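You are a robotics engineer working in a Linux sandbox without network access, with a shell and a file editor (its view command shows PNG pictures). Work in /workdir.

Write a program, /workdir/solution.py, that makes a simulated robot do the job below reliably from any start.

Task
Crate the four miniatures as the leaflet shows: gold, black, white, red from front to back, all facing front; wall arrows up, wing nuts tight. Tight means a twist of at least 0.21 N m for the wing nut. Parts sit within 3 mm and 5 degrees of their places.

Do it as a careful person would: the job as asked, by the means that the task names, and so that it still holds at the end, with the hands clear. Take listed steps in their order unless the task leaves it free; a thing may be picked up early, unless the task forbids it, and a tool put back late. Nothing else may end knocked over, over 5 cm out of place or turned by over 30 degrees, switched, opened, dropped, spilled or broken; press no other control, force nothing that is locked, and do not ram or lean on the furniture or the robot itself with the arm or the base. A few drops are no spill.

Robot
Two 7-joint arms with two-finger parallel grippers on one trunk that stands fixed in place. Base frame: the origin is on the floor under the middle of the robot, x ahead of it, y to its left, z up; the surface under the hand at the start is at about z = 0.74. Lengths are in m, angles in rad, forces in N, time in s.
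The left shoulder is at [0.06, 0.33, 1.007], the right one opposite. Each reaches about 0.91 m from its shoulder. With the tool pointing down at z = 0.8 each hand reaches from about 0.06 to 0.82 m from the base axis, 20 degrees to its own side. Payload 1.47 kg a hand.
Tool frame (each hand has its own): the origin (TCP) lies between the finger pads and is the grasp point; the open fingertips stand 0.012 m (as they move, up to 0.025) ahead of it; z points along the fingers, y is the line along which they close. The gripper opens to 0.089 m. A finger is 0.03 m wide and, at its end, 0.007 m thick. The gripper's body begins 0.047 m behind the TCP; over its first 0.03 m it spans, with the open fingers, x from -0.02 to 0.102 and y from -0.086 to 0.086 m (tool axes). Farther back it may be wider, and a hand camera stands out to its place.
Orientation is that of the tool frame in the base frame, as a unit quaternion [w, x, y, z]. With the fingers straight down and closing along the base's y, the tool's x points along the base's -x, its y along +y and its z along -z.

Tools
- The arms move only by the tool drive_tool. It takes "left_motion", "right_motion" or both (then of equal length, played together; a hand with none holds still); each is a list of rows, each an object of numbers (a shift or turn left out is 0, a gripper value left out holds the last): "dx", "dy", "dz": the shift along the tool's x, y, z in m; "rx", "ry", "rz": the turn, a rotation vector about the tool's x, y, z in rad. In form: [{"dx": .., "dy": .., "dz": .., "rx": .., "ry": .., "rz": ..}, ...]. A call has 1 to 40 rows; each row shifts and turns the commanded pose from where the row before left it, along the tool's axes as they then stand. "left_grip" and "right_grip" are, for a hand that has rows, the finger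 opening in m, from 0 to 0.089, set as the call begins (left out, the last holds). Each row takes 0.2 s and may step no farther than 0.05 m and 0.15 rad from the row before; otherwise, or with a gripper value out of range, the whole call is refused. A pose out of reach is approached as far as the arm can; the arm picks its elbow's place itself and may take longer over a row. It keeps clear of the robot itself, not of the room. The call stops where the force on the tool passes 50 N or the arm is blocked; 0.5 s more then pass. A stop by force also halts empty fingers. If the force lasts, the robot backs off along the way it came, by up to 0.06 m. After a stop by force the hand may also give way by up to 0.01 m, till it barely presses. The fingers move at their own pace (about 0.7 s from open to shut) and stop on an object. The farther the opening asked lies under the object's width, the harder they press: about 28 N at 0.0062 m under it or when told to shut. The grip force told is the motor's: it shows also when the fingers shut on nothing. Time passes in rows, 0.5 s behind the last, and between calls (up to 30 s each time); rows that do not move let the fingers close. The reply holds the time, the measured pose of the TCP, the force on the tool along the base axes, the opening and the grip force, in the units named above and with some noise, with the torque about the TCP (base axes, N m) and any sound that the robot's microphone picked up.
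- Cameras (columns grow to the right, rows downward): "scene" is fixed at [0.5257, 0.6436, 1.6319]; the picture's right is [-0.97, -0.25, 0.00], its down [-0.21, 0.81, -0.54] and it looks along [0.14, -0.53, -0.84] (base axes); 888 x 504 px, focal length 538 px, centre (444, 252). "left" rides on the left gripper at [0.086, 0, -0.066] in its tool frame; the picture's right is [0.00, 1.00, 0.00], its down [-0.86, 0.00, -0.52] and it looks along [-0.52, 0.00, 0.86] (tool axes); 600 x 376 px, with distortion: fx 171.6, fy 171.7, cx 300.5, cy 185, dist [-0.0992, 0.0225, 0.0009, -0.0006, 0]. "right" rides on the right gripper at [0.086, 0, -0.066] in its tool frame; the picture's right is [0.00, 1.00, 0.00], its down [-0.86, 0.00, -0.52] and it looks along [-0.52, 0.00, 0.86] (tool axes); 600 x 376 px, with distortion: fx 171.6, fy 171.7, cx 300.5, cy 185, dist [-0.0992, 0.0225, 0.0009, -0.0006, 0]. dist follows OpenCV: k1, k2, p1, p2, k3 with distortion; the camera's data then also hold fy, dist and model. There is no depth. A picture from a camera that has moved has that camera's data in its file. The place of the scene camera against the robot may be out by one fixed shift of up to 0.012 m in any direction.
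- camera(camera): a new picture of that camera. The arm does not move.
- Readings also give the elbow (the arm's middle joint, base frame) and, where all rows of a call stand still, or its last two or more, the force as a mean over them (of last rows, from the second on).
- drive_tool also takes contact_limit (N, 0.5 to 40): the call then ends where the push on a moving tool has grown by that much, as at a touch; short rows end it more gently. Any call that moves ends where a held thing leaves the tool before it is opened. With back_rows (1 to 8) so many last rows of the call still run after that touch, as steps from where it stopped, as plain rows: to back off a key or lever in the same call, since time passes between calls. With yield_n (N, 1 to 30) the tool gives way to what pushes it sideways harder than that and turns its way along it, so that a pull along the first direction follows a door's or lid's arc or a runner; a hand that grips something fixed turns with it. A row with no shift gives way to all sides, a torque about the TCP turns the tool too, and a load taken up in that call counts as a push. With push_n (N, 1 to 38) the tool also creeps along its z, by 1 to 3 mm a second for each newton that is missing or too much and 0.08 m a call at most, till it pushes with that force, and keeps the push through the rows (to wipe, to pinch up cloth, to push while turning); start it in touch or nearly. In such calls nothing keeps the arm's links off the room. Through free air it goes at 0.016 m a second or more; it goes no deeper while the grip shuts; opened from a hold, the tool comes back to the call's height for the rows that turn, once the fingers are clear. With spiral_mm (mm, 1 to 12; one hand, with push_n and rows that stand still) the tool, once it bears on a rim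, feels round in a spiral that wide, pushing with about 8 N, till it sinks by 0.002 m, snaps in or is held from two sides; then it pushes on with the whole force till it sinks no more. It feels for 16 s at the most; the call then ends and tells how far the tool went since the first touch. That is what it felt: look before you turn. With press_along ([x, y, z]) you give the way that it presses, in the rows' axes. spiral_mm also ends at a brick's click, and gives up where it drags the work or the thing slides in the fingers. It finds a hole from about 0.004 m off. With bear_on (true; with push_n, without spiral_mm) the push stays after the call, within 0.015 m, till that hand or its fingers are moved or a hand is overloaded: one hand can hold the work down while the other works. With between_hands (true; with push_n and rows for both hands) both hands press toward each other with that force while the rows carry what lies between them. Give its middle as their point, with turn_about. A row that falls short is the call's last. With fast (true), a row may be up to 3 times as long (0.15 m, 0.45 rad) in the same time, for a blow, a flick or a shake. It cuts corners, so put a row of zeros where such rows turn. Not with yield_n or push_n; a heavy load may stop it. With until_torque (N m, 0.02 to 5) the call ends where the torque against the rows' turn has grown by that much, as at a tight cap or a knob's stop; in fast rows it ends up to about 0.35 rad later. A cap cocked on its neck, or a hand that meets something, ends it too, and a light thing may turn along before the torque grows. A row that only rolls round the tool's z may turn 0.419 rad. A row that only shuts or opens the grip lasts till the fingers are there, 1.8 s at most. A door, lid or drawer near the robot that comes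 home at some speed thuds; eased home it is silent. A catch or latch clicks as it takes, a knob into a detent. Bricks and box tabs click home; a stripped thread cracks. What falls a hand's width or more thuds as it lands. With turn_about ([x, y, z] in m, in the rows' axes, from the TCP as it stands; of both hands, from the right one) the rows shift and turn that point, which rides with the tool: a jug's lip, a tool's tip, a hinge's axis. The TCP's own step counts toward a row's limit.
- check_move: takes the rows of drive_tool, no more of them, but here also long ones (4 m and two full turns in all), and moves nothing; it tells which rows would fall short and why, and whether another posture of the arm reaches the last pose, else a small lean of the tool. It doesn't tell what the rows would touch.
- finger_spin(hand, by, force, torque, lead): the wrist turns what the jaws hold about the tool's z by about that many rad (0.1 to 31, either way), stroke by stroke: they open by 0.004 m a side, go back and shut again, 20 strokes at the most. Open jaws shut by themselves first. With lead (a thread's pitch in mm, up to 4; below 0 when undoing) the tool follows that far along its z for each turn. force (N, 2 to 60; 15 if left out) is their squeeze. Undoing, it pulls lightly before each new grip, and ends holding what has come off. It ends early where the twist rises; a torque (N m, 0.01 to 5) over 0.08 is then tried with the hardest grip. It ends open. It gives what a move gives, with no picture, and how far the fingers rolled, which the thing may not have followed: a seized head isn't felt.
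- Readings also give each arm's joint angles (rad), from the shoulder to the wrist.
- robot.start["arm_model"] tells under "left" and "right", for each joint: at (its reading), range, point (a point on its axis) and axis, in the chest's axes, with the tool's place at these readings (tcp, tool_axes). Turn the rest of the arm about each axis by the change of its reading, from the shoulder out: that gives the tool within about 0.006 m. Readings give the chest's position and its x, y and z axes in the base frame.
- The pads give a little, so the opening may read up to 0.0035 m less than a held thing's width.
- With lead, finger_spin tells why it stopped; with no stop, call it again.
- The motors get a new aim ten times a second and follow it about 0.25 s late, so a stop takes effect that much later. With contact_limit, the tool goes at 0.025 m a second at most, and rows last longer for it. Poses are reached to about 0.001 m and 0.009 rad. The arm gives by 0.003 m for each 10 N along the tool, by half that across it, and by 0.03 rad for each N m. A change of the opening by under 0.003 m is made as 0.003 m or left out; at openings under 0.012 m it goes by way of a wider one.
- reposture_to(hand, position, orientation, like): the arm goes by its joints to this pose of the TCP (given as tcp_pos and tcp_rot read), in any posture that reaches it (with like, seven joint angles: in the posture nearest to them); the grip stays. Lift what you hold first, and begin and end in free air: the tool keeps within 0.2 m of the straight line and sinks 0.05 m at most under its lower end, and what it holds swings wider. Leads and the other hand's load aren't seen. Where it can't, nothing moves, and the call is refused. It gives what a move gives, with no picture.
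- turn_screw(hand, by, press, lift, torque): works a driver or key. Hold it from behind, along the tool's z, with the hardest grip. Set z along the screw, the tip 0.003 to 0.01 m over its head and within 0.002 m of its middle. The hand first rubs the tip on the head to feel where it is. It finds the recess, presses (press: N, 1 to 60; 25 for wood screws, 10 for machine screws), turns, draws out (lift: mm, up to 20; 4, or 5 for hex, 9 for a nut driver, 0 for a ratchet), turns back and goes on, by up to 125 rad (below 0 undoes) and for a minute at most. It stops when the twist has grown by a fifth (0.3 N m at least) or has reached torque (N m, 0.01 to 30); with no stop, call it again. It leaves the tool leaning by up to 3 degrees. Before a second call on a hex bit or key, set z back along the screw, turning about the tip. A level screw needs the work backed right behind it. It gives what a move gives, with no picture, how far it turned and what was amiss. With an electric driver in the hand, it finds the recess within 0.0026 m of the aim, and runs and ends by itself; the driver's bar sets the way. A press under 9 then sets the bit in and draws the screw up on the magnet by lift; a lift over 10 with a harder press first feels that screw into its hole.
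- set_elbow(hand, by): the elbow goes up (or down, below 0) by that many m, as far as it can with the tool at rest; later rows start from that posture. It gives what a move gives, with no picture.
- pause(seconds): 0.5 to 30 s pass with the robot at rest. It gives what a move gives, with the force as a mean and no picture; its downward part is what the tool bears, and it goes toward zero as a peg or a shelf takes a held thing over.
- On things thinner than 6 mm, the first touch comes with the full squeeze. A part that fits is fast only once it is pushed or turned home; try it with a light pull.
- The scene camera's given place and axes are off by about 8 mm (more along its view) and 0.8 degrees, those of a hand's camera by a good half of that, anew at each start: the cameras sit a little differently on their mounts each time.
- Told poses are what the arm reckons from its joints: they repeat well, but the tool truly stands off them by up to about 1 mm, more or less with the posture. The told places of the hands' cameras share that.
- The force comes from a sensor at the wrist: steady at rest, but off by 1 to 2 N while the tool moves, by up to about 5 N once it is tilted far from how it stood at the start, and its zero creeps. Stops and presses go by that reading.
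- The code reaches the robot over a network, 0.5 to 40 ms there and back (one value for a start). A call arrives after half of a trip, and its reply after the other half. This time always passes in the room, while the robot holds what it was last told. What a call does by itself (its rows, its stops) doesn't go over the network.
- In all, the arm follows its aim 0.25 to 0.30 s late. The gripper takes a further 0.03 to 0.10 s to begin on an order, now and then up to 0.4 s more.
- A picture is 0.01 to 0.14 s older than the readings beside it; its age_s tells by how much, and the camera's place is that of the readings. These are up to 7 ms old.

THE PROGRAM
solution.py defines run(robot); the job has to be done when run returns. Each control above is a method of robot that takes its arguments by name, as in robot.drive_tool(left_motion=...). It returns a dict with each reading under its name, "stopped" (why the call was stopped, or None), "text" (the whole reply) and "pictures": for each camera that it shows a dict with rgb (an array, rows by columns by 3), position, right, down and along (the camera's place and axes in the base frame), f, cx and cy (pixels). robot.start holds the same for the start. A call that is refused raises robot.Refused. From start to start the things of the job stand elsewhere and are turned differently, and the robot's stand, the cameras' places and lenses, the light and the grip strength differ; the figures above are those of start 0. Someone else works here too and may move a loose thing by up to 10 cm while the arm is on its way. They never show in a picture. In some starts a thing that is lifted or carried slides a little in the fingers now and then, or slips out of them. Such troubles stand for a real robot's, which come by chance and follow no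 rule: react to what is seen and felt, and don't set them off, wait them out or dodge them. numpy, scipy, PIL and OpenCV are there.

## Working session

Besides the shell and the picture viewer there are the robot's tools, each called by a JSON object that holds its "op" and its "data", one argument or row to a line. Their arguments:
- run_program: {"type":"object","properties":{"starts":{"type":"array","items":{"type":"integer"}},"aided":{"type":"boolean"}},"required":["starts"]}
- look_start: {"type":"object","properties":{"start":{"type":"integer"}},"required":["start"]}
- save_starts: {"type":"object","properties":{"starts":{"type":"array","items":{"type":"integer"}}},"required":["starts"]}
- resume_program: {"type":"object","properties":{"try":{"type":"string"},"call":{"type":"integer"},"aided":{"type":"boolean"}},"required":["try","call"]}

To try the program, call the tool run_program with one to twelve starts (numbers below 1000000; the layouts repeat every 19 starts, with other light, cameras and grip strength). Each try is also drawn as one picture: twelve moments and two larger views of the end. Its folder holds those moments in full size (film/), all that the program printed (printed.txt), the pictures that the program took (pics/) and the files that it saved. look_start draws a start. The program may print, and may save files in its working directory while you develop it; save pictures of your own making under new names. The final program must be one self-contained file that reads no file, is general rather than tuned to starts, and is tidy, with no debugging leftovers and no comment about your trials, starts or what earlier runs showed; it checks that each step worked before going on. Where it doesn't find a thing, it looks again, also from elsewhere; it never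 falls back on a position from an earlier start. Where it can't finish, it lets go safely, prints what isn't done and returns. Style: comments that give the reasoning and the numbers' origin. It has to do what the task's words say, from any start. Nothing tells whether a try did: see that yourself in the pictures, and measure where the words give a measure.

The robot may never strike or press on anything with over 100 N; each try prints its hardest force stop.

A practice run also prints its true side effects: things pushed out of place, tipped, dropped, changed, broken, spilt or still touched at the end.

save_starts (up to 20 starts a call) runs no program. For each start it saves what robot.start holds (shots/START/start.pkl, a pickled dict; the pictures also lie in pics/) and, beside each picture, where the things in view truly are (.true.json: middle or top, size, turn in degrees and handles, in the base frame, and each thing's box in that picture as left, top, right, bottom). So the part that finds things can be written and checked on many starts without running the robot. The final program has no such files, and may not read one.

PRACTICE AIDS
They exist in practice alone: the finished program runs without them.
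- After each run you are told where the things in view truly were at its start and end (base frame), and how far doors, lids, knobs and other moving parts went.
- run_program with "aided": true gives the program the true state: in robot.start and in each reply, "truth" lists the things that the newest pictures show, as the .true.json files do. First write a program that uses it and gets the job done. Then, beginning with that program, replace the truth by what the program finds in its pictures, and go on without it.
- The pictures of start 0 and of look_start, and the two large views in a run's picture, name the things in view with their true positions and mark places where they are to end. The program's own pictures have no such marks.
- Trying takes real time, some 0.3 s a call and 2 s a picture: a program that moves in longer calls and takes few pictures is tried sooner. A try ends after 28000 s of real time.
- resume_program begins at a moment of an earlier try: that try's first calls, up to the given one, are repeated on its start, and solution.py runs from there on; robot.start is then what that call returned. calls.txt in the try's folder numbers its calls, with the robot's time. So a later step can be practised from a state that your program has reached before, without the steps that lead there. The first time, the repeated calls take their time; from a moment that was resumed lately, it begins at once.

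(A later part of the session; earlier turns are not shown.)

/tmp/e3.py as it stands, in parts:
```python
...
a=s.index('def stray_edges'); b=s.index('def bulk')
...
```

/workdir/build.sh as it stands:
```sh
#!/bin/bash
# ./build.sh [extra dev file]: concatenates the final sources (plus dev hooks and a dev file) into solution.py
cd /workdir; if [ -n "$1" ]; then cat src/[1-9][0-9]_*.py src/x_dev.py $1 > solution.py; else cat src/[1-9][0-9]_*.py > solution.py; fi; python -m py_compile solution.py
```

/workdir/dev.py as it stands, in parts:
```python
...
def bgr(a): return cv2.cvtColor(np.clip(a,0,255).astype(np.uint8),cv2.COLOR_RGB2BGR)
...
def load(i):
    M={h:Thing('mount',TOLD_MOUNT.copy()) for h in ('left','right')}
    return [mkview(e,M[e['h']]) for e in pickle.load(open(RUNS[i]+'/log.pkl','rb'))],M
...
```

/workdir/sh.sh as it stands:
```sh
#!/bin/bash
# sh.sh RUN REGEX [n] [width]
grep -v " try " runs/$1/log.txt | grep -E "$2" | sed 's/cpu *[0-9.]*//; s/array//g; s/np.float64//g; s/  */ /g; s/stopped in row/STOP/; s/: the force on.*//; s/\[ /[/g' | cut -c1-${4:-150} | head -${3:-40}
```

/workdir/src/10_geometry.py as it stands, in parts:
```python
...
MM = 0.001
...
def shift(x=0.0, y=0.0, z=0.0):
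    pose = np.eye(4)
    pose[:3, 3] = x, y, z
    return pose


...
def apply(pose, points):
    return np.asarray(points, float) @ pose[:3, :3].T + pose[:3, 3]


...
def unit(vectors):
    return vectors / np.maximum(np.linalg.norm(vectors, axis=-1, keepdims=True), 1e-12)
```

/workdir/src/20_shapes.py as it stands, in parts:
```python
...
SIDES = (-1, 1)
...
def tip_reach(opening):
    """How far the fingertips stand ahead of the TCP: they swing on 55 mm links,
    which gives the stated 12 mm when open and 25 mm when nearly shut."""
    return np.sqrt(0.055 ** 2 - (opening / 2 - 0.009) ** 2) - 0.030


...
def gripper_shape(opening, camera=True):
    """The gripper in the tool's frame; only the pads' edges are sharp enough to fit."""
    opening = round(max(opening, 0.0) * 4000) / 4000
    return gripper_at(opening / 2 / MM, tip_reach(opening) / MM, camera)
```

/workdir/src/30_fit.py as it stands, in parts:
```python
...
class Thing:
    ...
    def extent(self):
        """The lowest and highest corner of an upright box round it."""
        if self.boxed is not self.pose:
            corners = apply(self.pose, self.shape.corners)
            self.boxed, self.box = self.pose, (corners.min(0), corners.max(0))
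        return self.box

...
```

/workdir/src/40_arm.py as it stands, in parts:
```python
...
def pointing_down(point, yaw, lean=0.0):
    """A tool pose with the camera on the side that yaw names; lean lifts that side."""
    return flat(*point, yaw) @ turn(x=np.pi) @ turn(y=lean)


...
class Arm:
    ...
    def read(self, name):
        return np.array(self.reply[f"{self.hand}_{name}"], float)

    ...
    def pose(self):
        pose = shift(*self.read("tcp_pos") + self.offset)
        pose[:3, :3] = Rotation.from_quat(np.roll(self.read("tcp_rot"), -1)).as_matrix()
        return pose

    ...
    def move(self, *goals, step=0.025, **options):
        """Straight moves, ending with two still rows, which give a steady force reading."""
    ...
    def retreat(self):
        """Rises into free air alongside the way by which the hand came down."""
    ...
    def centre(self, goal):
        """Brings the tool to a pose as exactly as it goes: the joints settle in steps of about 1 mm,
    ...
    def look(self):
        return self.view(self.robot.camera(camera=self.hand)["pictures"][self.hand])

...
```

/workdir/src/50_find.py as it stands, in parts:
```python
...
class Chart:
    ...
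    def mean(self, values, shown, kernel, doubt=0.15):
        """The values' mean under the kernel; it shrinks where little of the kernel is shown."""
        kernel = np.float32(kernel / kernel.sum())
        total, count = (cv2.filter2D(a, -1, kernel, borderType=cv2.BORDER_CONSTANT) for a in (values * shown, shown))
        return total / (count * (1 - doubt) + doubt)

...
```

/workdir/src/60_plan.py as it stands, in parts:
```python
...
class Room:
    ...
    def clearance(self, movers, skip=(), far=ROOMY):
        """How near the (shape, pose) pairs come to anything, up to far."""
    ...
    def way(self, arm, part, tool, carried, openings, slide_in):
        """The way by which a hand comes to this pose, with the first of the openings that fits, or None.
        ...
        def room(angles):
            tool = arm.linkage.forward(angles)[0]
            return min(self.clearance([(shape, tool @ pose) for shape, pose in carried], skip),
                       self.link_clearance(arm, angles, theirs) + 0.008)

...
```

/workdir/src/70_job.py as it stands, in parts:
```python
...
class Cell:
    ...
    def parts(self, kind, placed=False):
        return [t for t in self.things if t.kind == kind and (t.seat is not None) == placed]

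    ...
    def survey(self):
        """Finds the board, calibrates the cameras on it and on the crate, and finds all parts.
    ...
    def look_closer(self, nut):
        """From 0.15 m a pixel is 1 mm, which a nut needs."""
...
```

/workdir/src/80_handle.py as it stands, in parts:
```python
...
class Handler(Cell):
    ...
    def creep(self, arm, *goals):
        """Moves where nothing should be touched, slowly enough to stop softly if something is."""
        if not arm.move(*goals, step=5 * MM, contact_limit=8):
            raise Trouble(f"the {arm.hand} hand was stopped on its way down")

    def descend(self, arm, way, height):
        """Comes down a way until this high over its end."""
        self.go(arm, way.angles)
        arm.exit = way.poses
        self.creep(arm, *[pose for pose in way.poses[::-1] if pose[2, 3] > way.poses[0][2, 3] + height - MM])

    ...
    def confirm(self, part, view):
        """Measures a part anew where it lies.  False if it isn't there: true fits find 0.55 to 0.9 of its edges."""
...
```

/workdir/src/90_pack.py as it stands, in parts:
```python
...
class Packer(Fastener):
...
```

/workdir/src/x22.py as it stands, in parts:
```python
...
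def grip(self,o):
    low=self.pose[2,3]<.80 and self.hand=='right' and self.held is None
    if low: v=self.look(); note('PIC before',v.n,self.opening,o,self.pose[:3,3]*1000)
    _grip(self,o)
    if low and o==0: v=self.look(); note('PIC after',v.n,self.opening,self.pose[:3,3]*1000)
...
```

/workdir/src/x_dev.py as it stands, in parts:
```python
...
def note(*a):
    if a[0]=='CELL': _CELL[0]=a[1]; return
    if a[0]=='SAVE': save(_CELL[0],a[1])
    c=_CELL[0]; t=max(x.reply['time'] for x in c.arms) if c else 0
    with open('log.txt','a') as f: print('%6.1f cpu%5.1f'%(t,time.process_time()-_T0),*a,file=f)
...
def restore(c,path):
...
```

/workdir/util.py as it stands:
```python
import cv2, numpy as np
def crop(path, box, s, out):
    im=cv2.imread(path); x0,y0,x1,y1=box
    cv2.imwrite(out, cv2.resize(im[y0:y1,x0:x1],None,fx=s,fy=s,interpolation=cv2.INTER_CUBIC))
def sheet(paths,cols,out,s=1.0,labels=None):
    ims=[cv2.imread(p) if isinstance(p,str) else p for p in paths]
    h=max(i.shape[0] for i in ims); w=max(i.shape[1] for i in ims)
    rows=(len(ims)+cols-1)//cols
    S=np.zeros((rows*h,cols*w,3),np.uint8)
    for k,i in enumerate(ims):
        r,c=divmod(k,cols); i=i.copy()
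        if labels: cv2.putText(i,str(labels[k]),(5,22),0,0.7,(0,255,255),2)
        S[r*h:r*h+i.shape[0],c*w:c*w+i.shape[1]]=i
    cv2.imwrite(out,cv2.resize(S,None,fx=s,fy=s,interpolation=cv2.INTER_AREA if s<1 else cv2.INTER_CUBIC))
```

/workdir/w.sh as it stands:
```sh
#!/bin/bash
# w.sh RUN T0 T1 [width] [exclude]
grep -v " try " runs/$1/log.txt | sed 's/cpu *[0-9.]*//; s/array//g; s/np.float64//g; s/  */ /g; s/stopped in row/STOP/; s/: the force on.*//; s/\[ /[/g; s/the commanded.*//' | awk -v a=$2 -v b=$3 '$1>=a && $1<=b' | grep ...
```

```bash
cd /workdir; cat > t46.py <<'E'
import pickle,glob,numpy as np
out=[]
for f in sorted(glob.glob('runs/02[2-9]_*/end.pkl')+glob.glob('runs/034*/end.pkl')):
    s=pickle.load(open(f,'rb')); r=[]
    for t in s['things']:
        if t['kind']=='nut' and t['seat'] is not None:
            p=t['seat'][:2,3]*1e3; r.append('%.1f'%np.linalg.norm(p-80*np.sign(p)))
    if r: out.append(f[5:-8].replace('start','')+':'+','.join(r))
print(' '.join(out))
E
python t46.py; grep -h "spiralled" runs/02[2-9]_*/log.txt runs/034*/log.txt | sed 's/.*spiralled//; s/  */ /g' | cut -c1-90; grep -h " started" runs/02[2-9]_*/log.txt runs/034*/log.txt | wc -l
```

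```text
022_47:0.9 023_55:0.2,1.8,1.0,0.2 023_56:1.5,1.2,3.0,0.3 023_62:0.9 023_65:2.6,1.7,1.4 023_67:0.8 023_72:0.9,2.0,1.3,0.8 028_76:1.2,2.0,0.4,2.1 028_79:0.5,0.9,1.1 028_81:0.9,0.8,1.0,0.3 028_85:0.4 028_87:0.8,1.2,1.1,1.4 028_88:1.0,0.7,0.7,0.9 028_91:0.7,2.6,0.9,1.7 028_92:0.7,1.6,1.7,0.9 029_92:1.6 034_102:1.1 034_93:0.8,2.1,1.4,1.4 034_94:1.7,2.2,1.5,1.7 034_95:1.1,6.1 034_96:0.9,1.1,0.8,1.2 034_99:0.7,0.4,4.5,1.0
 [-0.9 1.4 -6.1] -0.46934213915239553 [-0.7 0.3 0.1]
 [-1.5 -0.3 -5.8] 1.2340982428653557 [ 1.3 -1.2 0.7]
 [-0.1 -1. -5.5] 1.9222413473227729 [-0.2 0.2 0.4]
 [-1.1 0.1 -5.7] -1.196952370799198 [-0.4 -0.4 -0.3]
 [-3. 4.4 -5.7] 2.8065910878253275 [-2.6 7.3 4.7]
 [-1.8 -0.8 -6.4] 1.556850005630439 [ 1.7 -2.6 -0.2]
 [-1. 4. -5.4] 1.1820310970741543 [ 5.9 -3.9 1.7]
 [-0.5 0.1 -0.1] 3.3679766127070465 [ 2.6 -2. 1.1]
 [-0.8 0.1 -4.9] 2.490313049247961 [ 2.8 -1.5 0.5]
65
```

```bash
cd /workdir; ./w.sh 034_start102 1400 1470 170 | head -30; echo; ./w.sh 034_start96 2030 2075 200 | head -20
```

```text
1406.6 closer 0.44 [582.97 -401.27 748.59] -> [583.56 -402.94 749.77] x [-0.26 -0.9 -0.36] z [-0.96 0.28 0.01] [149, 150, 151]
1406.6 ASIDE nut True 90 right cost 6.0 from [520.07 -260.18 755.76] to [436.74 -184.94 752.76]
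1417.3 confirm 0.72 176 [-0.62 0.17 -0.48 4.66 28.73 -314.19] views 152
1429.3 down [0.04 0.23 2.2 -0.83 -2.7 0.89] [0.3 -0.5 0. ] None q3 0.04
1430.8 shut 31.2 [0. -0.1 2.6] 27.7
1432.8 lifted [0.6 0. 0. ] 0.0312
1441.7 TROUBLE the nut has left the fingers STOP 8 (right hand): the held thing left the tool; 
1454.5 crate 0.70 1882 0 [-0.48 0.06 0.44 -1.32 -0.5 -6.25] views [153, 154, 155, 156, 157]
1454.5 nut 0.14
1454.5 SOUGHT nut [439.17 -185.1 759.74] None [153, 154, 155, 156, 157]
1469.0 crate 0.68 1228 0 [0.25 0.22 -0.23 0.93 -1.32 0.44] views [158, 159, 160, 161, 162]
1469.0 nut 0.19
1469.0 SOUGHT nut [496.93 -314.85 748.96] None [158, 159, 160, 161, 162]

2032.8 TIGHT after 5.73 turns
2035.6 ASIDE nut True 90 right cost 6.0 from [442.52 -213.84 755.18] to [407.24 -134.75 752.18]
2046.9 confirm 0.73 176 [-0.63 0.12 -0.09 0.43 1.94 -314.16] views 185
2054.2 down [0.55 0.03 1.87 -1.66 2.29 3.36] [0.6 -2.3 -0.4] None q3 -0.02
2054.2 HARD right STOP 1 (right hand)
2055.1 shut 12.9 [0.4 -1.4 0.3] 19.5
2058.4 TROUBLE the nut is not where it should be None [0.0189, 0.0458]
2072.1 crate 0.65 1354 -6 [0.97 2.44 -0.54 -2.16 -1.12 -17.48] views [186, 187, 188, 189, 190]
2072.1 nut 0.46
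2072.1 SOUGHT nut [442.25 -214.39 755.18] (([421.13, -197.36, 758.5 ]), ([0. , 0.88, -0.48])) [186, 187, 188, 189, 190]
2072.1 stray False
```

```bash
cd /workdir; awk '$2>1429 && $2<1446' runs/034_start102/calls.txt | cut -c1-200; grep -E "TROUBLE" runs/034_start102/log.txt | tail -1 | cut -c1-400; grep HARD runs/034_start96/log.txt | cut -c1-400; ls runs/034_start102/film | tr '\n' ' '; grep -h -B8 "nut has left the fingers" runs/02[2-9]_*/log.txt runs/03[0-4]_*/log.txt | grep -E "shut|lifted|TROUBLE|confirm" | sed 's/cpu *[0-9.]*//; s/  */ /g' | cut -c1-90 | awk '/confirm/{c=$NF=="" ? "" : $(NF-2)} /shut/{s=$1" "$3; l=""} /lifted/{l="lifted "$NF} /TROUBLE/{print c, s, l, "->", $1, $9,$10,$11,$12,$13}'
```

```text
742 1429.3 s drive_tool
743 1430.8 s drive_tool
744 1432.8 s drive_tool
745 1435.0 s drive_tool
746 1436.5 s reposture_to
747 1438.0 s reposture_to
748 1439.5 s reposture_to
749 1441.7 s drive_tool
750 1443.3 s drive_tool
751 1445.0 s reposture_to
1441.7 cpu114.1 TROUBLE the nut has left the fingers stopped in row 8 (right hand): the held thing left the tool; the commanded pose is now the measured one [0.0189, 0.0]
2054.2 cpu132.4 HARD right stopped in row 1 (right hand): the force on the tool passed its limit at 50 N (the readings are from after the stop); the commanded pose is now the me [0.4535, -0.2172, 0.7743] ['set_aside', 'pick', 'grasp', 'grip', 'drive']
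00_0s.png 01_35s.png 02_104s.png 03_184s.png 04_264s.png 05_378s.png 06_521s.png 07_721s.png 08_936s.png 09_1155s.png 10_1350s.png 11_1561s.png ] 2407.9 2.8  -> 2409.5 [None, 'stopped in row 6
0.01] 2264.2 31.2  -> 2293.1 [None, None] [0.0319, 0.0] 
0.01] 1390.5 31.1  -> 1392.3 [None, 'stopped in row 7
-0.05] 2127.8 31.3 lifted 0.0313 -> 2158.6 stopped in row 8 (left
0.03] 2130.1 31.2 lifted 0.0312 -> 2147.8 stopped in row 39 (right
-0.04] 1647.4 31.2 lifted 0.0312 -> 1671.9 stopped in row 9 (right
0.04] 2206.1 31.6 lifted 0.0316 -> 2210.2 stopped in row 8 (right
0.02] 543.7 31.6 lifted 0.0316 -> 549.2 stopped (right hand): the held
-0.01] 305.1 31.2 lifted 0.0312 -> 310.9 stopped (right hand): the held
-314.19] 1430.8 31.2 lifted 0.0312 -> 1441.7 stopped in row 8 (right
] 1739.7 31.6 lifted 0.0316 -> 1756.5 stopped in row 40 (right
] 1881.0 32.0 lifted 0.032 -> 1898.3 stopped in row 26 (right
314.12] 1851.7 31.2 lifted 0.0312 -> 1871.1 stopped in row 11 (right
```

```bash
cd /workdir; sed -n '/def gripper_shape/,/^def [a-z]*_shape\|^SHAPES\|^class/p' src/20_shapes.py | head -40; grep -n "nut" src/20_shapes.py | head; grep -n -A6 "def tip_reach" src/*.py | head -12; grep -n -B1 -A8 '"nut"' src/20_shapes.py | head -30
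```

```text
def gripper_shape(opening, camera=True):
    """The gripper in the tool's frame; only the pads' edges are sharp enough to fit."""
    opening = round(max(opening, 0.0) * 4000) / 4000
    return gripper_at(opening / 2 / MM, tip_reach(opening) / MM, camera)
171:def nut_shape():
204:    "nut": nut_shape(),
src/20_shapes.py:208:def tip_reach(opening):
src/20_shapes.py-209-    """How far the fingertips stand ahead of the TCP: they swing on 55 mm links,
src/20_shapes.py-210-    which gives the stated 12 mm when open and 25 mm when nearly shut."""
src/20_shapes.py-211-    return np.sqrt(0.055 ** 2 - (opening / 2 - 0.009) ** 2) - 0.030
src/20_shapes.py-212-
src/20_shapes.py-213-
src/20_shapes.py-214-@functools.lru_cache(maxsize=None)
203-    "batten": batten_shape(),
204:    "nut": nut_shape(),
205-}
206-
207-
208-def tip_reach(opening):
209-    """How far the fingertips stand ahead of the TCP: they swing on 55 mm links,
210-    which gives the stated 12 mm when open and 25 mm when nearly shut."""
211-    return np.sqrt(0.055 ** 2 - (opening / 2 - 0.009) ** 2) - 0.030
212-
```

```bash
cd /workdir; sed -n '171,182p' src/20_shapes.py; cat src/x21.py src/x22.py; sed -n '214,238p' src/20_shapes.py; grep -n "RACK\|CLEAT" src/20_shapes.py | head
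```

```text
def nut_shape():
    wing = [(5.5, 1), (14.5, 7), (16, 16), (14.5, 18), (10, 18), (5, 8)]
    wings = [slab([(x * side, z) for x, z in wing], (-1.25, 1.25)) for side in SIDES]
    return Shape([rod(0, 0, 6.8, (0, NUT_BODY))] + wings, ring(0, 0, NUT_BODY, 3.2) + ring(0, 0, 0, 3.2, -1),
                 spacing=1.5)


# The board's frame lies in the middle of its green mat; the racks are pairs of cleats on it.
MAT, BOARD_RIM, BOARD_THICK = (156.7, 422.0), 8.0, 9.0
RACK_X, FRAME_RACK_Y, WALL_RACK_Y = (-120.0, -40.0, 40.0, 120.0), 185.0, 350.0
RACK_DEPTH = {"miniature": 13.0, "wall": 19.0}

import glob
def load_survey(c,robot):
    for p in sorted(glob.glob('/workdir/runs/02[238]_start*/survey.pkl'))[::-1]:
        v=pickle.load(open(p.replace('survey.pkl','views/000.pkl'),'rb'))
        if np.abs(v['rgb'].astype(float)-robot.start['pictures']['left']['rgb']).mean()<3 and np.allclose(v['focal'][0],robot.start['pictures']['left']['f']):
            restore(c,p); note('FROM',p); return
    raise RuntimeError('no survey')
def run(robot):
    c=Packer(robot); note('CELL',c); load_survey(c,robot)
    def job(nut):
        if nut.vague: c.look_closer(nut)
        if nut.pose[2,2]>.7: return True
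        return not c.set_aside([nut],[c.surroundings(0,52)])
    for nut in c.parts('nut'):
        try:
            for k in range(4):
                if c.persist(job,nut): break
            note('RESULT',k,nut.middle*1000,nut.pose[2,2])
        except Exception: note(traceback.format_exc())
    for j,nut in enumerate(c.parts('nut')[:2]):
        try:
            c.recover()
            if nut.vague: c.look_closer(nut)
            m=c.room.best_move(nut,nut.pose,[nut.pose])
            if not m: continue
            c.grasp(nut,m); a=m.arm
            a.move(shift(z=.025)@a.aim); a.move(a.aim@turn(x=.9,y=.2*j)); a.grip(.03); a.move(shift(z=.03)@a.aim); a.move(a.aim@turn(x=-.9,y=-.2*j)); a.exit=m.source.poses; a.retreat()
            nut.lost=True; note('DROPPED')
            for k in range(6):
                if c.persist(job,nut): break
            note('RESULT',k,nut.middle*1000,nut.pose[2,2])
        except Exception: note(traceback.format_exc())
    note('SAVE','end')
import glob
def load_survey(c,robot):
    for p in sorted(glob.glob('/workdir/runs/02[238]_start*/survey.pkl'))[::-1]:
        v=pickle.load(open(p.replace('survey.pkl','views/000.pkl'),'rb'))
        if np.abs(v['rgb'].astype(float)-robot.start['pictures']['left']['rgb']).mean()<3 and np.allclose(v['focal'][0],robot.start['pictures']['left']['f']):
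            restore(c,p); note('FROM',p); return
    raise RuntimeError('no survey')

_grip=Arm.grip
def grip(self,o):
    low=self.pose[2,3]<.80 and self.hand=='right' and self.held is None
    if low: v=self.look(); note('PIC before',v.n,self.opening,o,self.pose[:3,3]*1000)
    _grip(self,o)
    if low and o==0: v=self.look(); note('PIC after',v.n,self.opening,self.pose[:3,3]*1000)
Arm.grip=grip
def run(robot):
    c=Packer(robot); note('CELL',c); load_survey(c,robot)
    for nut in c.parts('nut')[:2]:
        try:
            c.look_closer(nut); c.set_aside([nut],[c.surroundings(0,52)])
        except Exception: note(traceback.format_exc()); nut.lost=False
@functools.lru_cache(maxsize=None)
def gripper_at(half, tip, camera):
    solids = [Solid([(x * sx, y * sy, z) for sx, sy in CORNERS
                     for x, y, z in ((24, 52, -45), (40, 52, -160))], drawn=False)]
    if camera:      # with its stalk, and the block on the other side
        solids += [slab(((75, -72), (96, -60), (108, -81), (87, -94)), (-13, 13), drawn=False),
                   slab(((30, -125), (30, -108), (75, -76), (80, -88)), (-5, 5), drawn=False),
                   box((-56, -25), (-22, 22), (-120, -78), drawn=False)]
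    for side in SIDES:
        def out(*ys):
            return [side * (half + y) for y in ys]

        knuckle = (list(itertools.product((-16, 16), out(1, 16), (tip - 38, tip - 58)))
                   + list(itertools.product((-10, 10), out(np.clip(88 - half, 42, 51)), (tip - 64, tip - 84)))
                   + list(itertools.product((-16, 16), (side * 15, side * 35), (-50,))))
        solids += [box((-15, 15), out(0, 7), (tip - 38, tip)),
                   box((-12, 12), out(7, 13), (tip - 38, tip - 12), drawn=False),
                   Solid(knuckle, drawn=False)]
    return Shape(solids, spacing=2.0)


def gripper_shape(opening, camera=True):
    """The gripper in the tool's frame; only the pads' edges are sharp enough to fit."""
    opening = round(max(opening, 0.0) * 4000) / 4000
    return gripper_at(opening / 2 / MM, tip_reach(opening) / MM, camera)
180:RACK_X, FRAME_RACK_Y, WALL_RACK_Y = (-120.0, -40.0, 40.0, 120.0), 185.0, 350.0
181:RACK_DEPTH = {"miniature": 13.0, "wall": 19.0}
187:    for x, side in itertools.product(RACK_X, SIDES):
188:        solids += [box((x + 7 * side, x + 15 * side), (FRAME_RACK_Y - 40, FRAME_RACK_Y + 40), (0, RACK_DEPTH["miniature"])),
189:                   box((x + 3 * side, x + 11 * side), (WALL_RACK_Y - 45, WALL_RACK_Y + 45), (0, RACK_DEPTH["wall"]))]
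```

```bash
cd /workdir; grep -h "dragged" runs/034_start9[3469]/log.txt | sed 's/.*dragged//; s/  */ /g' | cut -c1-150 | head -8
cat > src/x23.py <<'E'

import glob
def load_survey(c,robot):
    for p in sorted(glob.glob('/workdir/runs/0[23][2384]_start*/survey.pkl'))[::-1]:
        v=pickle.load(open(p.replace('survey.pkl','views/000.pkl'),'rb'))
        if np.abs(v['rgb'].astype(float)-robot.start['pictures']['left']['rgb']).mean()<3 and np.allclose(v['focal'][0],robot.start['pictures']['left']['f']):
            restore(c,p); note('FROM',p); return
    raise RuntimeError('no survey')
def flip(c,nut,h,step):
    def tool(yaw,side,z):
        ground=nut.extent[0][2]; axis=unit(nut.pose[:3,2]*(1,1,0)); body=apply(nut.pose,(0,0,4*MM))
        p=np.r_[(body+axis*(z-4+15)*MM)[:2],ground+h*MM]
        return pointing_down(p,np.arctan2(axis[1],axis[0])+yaw)@shift(y=side*0.0185,z=-tip_reach(.03))
    opts=[]
    for arm,yaw,side in itertools.product(c.arms,(0,np.pi),SIDES):
        w=c.room.way(arm,nut,tool(yaw,side,14),None,[0.03],False)
        if w and c.room.clearance([(gripper_shape(.03),tool(yaw,side,-8))],[nut],.003)>.002: opts.append((w.cost,len(opts),arm,yaw,side,w))
    if not opts: note('NO FLIP'); return False
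    _,_,arm,yaw,side,w=min(opts)
    arm.retreat(); arm.grip(.03); c.descend(arm,w,.06); v=arm.look(); ok=c.confirm(nut,v)
    c.creep(arm,shift(z=.012)@tool(yaw,side,14)); e=arm.centre(shift(z=.006)@tool(yaw,side,14))
    arm.move(e@tool(yaw,side,14),step=2*MM); n=[arm.look().n]; z=[(arm.pose-tool(yaw,side,14))[2,3]*1000]
    for zz in (4,-2,-10):
        arm.move(e@tool(yaw,side,zz),step=step*MM); n.append(arm.look().n); z.append((arm.pose-tool(yaw,side,14))[2,3]*1000)
    note('FLIP',h,step,ok,n,np.round(z,1),arm.read('contact_force'),'ground %.1f'%(nut.extent[0][2]*1000))
    arm.move(shift(z=.02)@arm.aim,step=5*MM); arm.retreat(); nut.vague=True
    return True
def run(robot):
    c=Packer(robot); note('CELL',c); load_survey(c,robot)
    for nut in c.parts('nut'):
        try:
            for k,(h,step) in enumerate(((11.5,2),(12.3,1),(11,6),(0,0))):
                c.look_closer(nut)
                if nut.pose[2,2]>.7 or not h or not flip(c,nut,h,step): break
            note('RESULT',k,nut.middle*1000,nut.pose[2,2])
        except Exception: note(traceback.format_exc())
    note('SAVE','end')
E
./build.sh src/x23.py
```

```text
 [-9.94 -1.71 -0.15 -3.34 -0.2 -1.58] [-5.5 0.6 1. ] [ 6.3 -0.2 -0.1] [ 0.14 -0.15 -0.01] 0.0048 None
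 [-78.92 -0.34 -0.96 -1.23 -1.54 -0.57] [-72.6 0.9 3.7] [7.5 0.4 2.2] [ 0.03 -0.43 0.03] 0.0051 None
 [71.74 -7.8 -0.62 -0.06 -1.55 13.98] [70.2 0.4 8.6] [ -1. 0.2 -12.1] [-0.05 -0.14 0. ] 0.0199 None
 [-29.5 -2.16 -0.43 -2.58 -0.35 0.36] [-25.8 -0.7 2.8] [5.7 0.9 0.6] [ 0.02 -0.29 0.06] 0.0053 None
 [21.89 -8.83 2.41 0.73 0.87 15.22] [19.7 0.2 9.3] [ 0.6 -2. -12.6] [0.34 0.05 0.05] 0.0199 None
 [ 0.18 -2.52 2.74 1.14 1.53 2.79] [0. 0.1 3.2] [ 0.6 -1.8 -12.6] [0.3 0.04 0.05] 0.0199 None
 [-29.16 -0.01 -0.27 0.24 -0.25 0.57] [-24.9 0.3 2.6] [ 8. -1.3 0.4] [ 0.24 -0.14 -0.03] 0.0051 None
 [ 20.12 6.79 1.44 0.21 -0.28 -19.13] [21.5 -4.2 8.1] [ 0.5 -1.7 -11.5] [ 0.29 0.05 -0.02] 0.0201 None
```

{"op": "run_program", "data": {
  "starts": [96,102],
  "aided": true
}}

```text
start 96: the program ran to its end; ended at 235 s after 168 calls; force stops 0; side effects: none; picture: runs/035_start96/film.png
truly, at the start (base frame, m): gold framed miniature middle [0.567, 0.27, 0.794], turned -90.0 degrees; crate wall middle [0.647, 0.435, 0.805], turned -90.0 degrees; black framed miniature middle [0.407, 0.27, 0.794], turned -90.0 degrees; crate wall middle [0.567, 0.435, 0.805], turned -90.0 degrees; white framed miniature middle [0.647, 0.27, 0.794], turned -90.0 degrees; crate wall middle [0.487, 0.435, 0.805], turned -90.0 degrees; red framed miniature middle [0.487, 0.27, 0.794], turned -90.0 degrees; crate wall middle [0.407, 0.435, 0.805], turned -90.0 degrees; black foam comb middle [0.442, -0.05, 0.762], turned -90.0 degrees; blue foam comb middle [0.607, -0.05, 0.761], turned -90.0 degrees; lid batten middle [0.449, 0.085, 0.755], turned 0.0 degrees; black foam comb middle [0.344, -0.225, 0.753], turned -1.0 degrees; blue foam comb middle [0.607, -0.108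, 0.761], turned -90.0 degrees; lid batten middle [0.397, 0.085, 0.755], turned 0.0 degrees; crate lid middle [0.656, -0.276, 0.763], turned -94.0 degrees; wing nut middle [0.512, -0.158, 0.756], turned 74.0 degrees
truly, at the end (base frame, m): gold framed miniature middle [0.567, 0.27, 0.794], turned -90.0 degrees; crate wall middle [0.647, 0.435, 0.805], turned -90.0 degrees; black framed miniature middle [0.407, 0.27, 0.794], turned -90.0 degrees; crate wall middle [0.567, 0.435, 0.805], turned -90.0 degrees; white framed miniature middle [0.647, 0.27, 0.794], turned -90.0 degrees; crate wall middle [0.487, 0.435, 0.805], turned -90.0 degrees; red framed miniature middle [0.487, 0.27, 0.794], turned -90.0 degrees; crate wall middle [0.407, 0.435, 0.805], turned -90.0 degrees; black foam comb middle [0.442, -0.05, 0.762], turned -90.0 degrees; blue foam comb middle [0.607, -0.05, 0.761], turned -90.0 degrees; lid batten middle [0.449, 0.085, 0.755], turned 0.0 degrees; black foam comb middle [0.344, -0.225, 0.753], turned -1.0 degrees; blue foam comb middle [0.607, -0.108, 0.761], turned -90.0 degrees; lid batten middle [0.397, 0.085, 0.755], turned 0.0 degrees; crate lid middle [0.656, -0.276, 0.763], turned -94.0 degrees; wing nut middle [0.494, -0.153, 0.758], turned 81.0 degrees

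start 102: the program ran to its end; ended at 199 s after 139 calls; force stops 0; side effects: none; picture: runs/035_start102/film.png
truly, at the start (base frame, m): gold framed miniature middle [0.617, 0.22, 0.794], turned -90.0 degrees; crate wall middle [0.697, 0.385, 0.805], turned -90.0 degrees; black framed miniature middle [0.457, 0.22, 0.794], turned -90.0 degrees; crate wall middle [0.617, 0.385, 0.805], turned -90.0 degrees; white framed miniature middle [0.697, 0.22, 0.794], turned -90.0 degrees; crate wall middle [0.537, 0.385, 0.805], turned -90.0 degrees; red framed miniature middle [0.537, 0.22, 0.794], turned -90.0 degrees; crate wall middle [0.457, 0.385, 0.805], turned -90.0 degrees; black foam comb middle [0.492, -0.1, 0.762], turned -90.0 degrees; blue foam comb middle [0.657, -0.1, 0.761], turned -90.0 degrees; lid batten middle [0.499, 0.035, 0.755], turned 0.0 degrees; black foam comb middle [0.492, -0.158, 0.762], turned -90.0 degrees; blue foam comb middle [0.657, -0.158, 0.761], turned -90.0 degrees; lid batten middle [0.447, 0.035, 0.755], turned 0.0 degrees; crate lid middle [0.716, -0.33, 0.763], turned 103.0 degrees; wing nut middle [0.583, -0.402, 0.748], turned -106.0 degrees
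truly, at the end (base frame, m): gold framed miniature middle [0.617, 0.22, 0.794], turned -90.0 degrees; crate wall middle [0.697, 0.385, 0.805], turned -90.0 degrees; black framed miniature middle [0.457, 0.22, 0.794], turned -90.0 degrees; crate wall middle [0.617, 0.385, 0.805], turned -90.0 degrees; white framed miniature middle [0.697, 0.22, 0.794], turned -90.0 degrees; crate wall middle [0.537, 0.385, 0.805], turned -90.0 degrees; red framed miniature middle [0.537, 0.22, 0.794], turned -90.0 degrees; crate wall middle [0.457, 0.385, 0.805], turned -90.0 degrees; black foam comb middle [0.492, -0.1, 0.762], turned -90.0 degrees; blue foam comb middle [0.657, -0.1, 0.761], turned -90.0 degrees; lid batten middle [0.499, 0.035, 0.755], turned 0.0 degrees; black foam comb middle [0.492, -0.158, 0.762], turned -90.0 degrees; blue foam comb middle [0.657, -0.158, 0.761], turned -90.0 degrees; lid batten middle [0.447, 0.035, 0.755], turned 0.0 degrees; crate lid middle [0.716, -0.33, 0.763], turned 103.0 degrees; wing nut middle [0.599, -0.407, 0.75], turned -132.0 degrees
```

```bash
cd /workdir; for s in 96 102; do ./sh.sh 035_start$s "FLIP|RESULT|Error|closer" 30 170 | sed 's/ \[[0-9. -]*\] -> / /; s/x \[[0-9. -]*\]//'; done
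```

```text
 19.9 closer 0.48 [512.05 -158.05 754.86]  z [0.97 -0.26 -0.01] [0, 1, 2]
 41.9 FLIP 11.5 2 True [4, 5, 6, 7] [0.2 -0.3 0.6 0.8] [0.1 -0.1 0.2] ground 748.4
 56.9 closer 0.07 [498.65 -153.54 757.41]  z [0. -0. -1.] [8, 9, 10]
 c.look_closer(nut)
 File "solution.py", line 1920, in look_closer
 68.4 closer 0.45 [489.72 -377.76 745.19]  z [-0.97 -0.26 -0.01] [11, 12, 13]
 87.5 FLIP 11.5 2 True [15, 16, 17, 18] [0.1 0.1 0.5 0.2] [0. -0.1 -0.2] ground 739.4
 100.2 closer 0.00 [503.18 -366.09 748.83]  z [0.02 0.07 1. ] [19, 20, 21]
 c.look_closer(nut)
 File "solution.py", line 1920, in look_closer
 112.8 closer 0.49 [499.23 -270.02 754.82]  z [0.94 -0.34 0. ] [22, 23, 24]
 135.1 FLIP 11.5 2 True [26, 27, 28, 29] [-0.5 0. 0.1 -0.2] [0. -0.1 0. ] ground 748.4
 149.0 closer 0.34 [484.72 -264.37 757.46]  z [-0. 0.01 1. ] [30, 31, 32]
 149.0 RESULT 1 [484.72 -264.37 757.38] 1.0
 162.6 closer 0.50 [442.51 -213.81 754.93]  z [0.94 -0.33 -0.01] [33, 34, 35]
 184.9 FLIP 11.5 2 True [37, 38, 39, 40] [0. -0. 0.9 0.9] [-0.3 -0.4 -0.1] ground 748.4
 199.8 closer 0.15 [430.97 -207.39 757.59]  z [0.01 -0.01 -1. ] [41, 42, 43]
 219.7 FLIP 12.3 1 True [45, 46, 47, 48] [-0.8 -0.7 -0.7 -0.7] [-0.3 -0.1 -0.1] ground 748.4
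 235.0 closer 0.49 [427.87 -208.8 756.88]  z [0. -0.01 1. ] [49, 50, 51]
 235.0 RESULT 2 [427.87 -208.8 757.38] 1.0
 16.9 closer 0.49 [488.07 -405.86 747.95]  z [-0.29 -0.96 -0.01] [0, 1, 2]
 39.5 FLIP 11.5 2 True [4, 5, 6, 7] [0.1 0.5 5.5 6.2] [-9.7 -10.7 24.2] ground 740.0
 54.7 closer 0.00 [492.28 -394.33 751.96]  z [0.09 -0.01 1. ] [8, 9, 10]
 c.look_closer(nut)
 File "solution.py", line 1920, in look_closer
 68.0 closer 0.40 [520.32 -260.02 755.67]  z [-0.55 -0.83 -0.03] [11, 12, 13]
 86.3 FLIP 11.5 2 True [15, 16, 17, 18] [0.3 0.2 0.1 0.8] [0. 0.1 -0.2] ground 749.0
 103.3 closer 0.44 [529.19 -247.29 758.56]  z [0. 0. 1.] [19, 20, 21]
 103.3 RESULT 1 [529.19 -247.29 757.96] 1.0
 116.5 closer 0.37 [477.07 -319.66 758.6 ]  z [0. -0.01 1. ] [22, 23, 24]
 116.5 RESULT 0 [477.07 -319.66 757.96] 1.0
 129.0 closer 0.40 [583.34 -402. 749.12]  z [-0.97 0.25 0. ] [25, 26, 27]
 151.8 FLIP 11.5 2 True [29, 30, 31, 32] [0.4 0.4 -0.3 0.1] [-0.2 0. 0. ] ground 740.0
 164.8 closer 0.23 [596.58 -408.05 755.3 ]  z [0.13 0.05 -0.99] [33, 34, 35]
 185.5 FLIP 12.3 1 True [37, 38, 39, 40] [-0.4 -0.4 -0.4 -0.4] [-0.2 -0.2 0.3] ground 740.0
 198.7 closer 0.58 [598.58 -407.4 752.01]  z [-0. -0.09 1. ] [41, 42, 43]
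 198.7 RESULT 2 [598.58 -407.4 748.96] 1.0
```

```bash
cd /workdir; python - <<'E'
from dev import *
ims=[]
for d,ns in (('runs/035_start96',(4,5,6,7,15,16,17,18,26,27,28,29)),('runs/035_start102',(4,5,6,7,29,30,31,32))):
    for n in ns:
        im=bgr(pickle.load(open('%s/views/%03d.pkl'%(d,n),'rb'))['rgb']); ims.append(cv2.resize(im[150:260,245:355],None,fx=2.2,fy=2.2,interpolation=cv2.INTER_CUBIC))
sheet(ims,4,'v/a.png',1,[str(i) for i in range(len(ims))])
E
```

```text
(no output)
```

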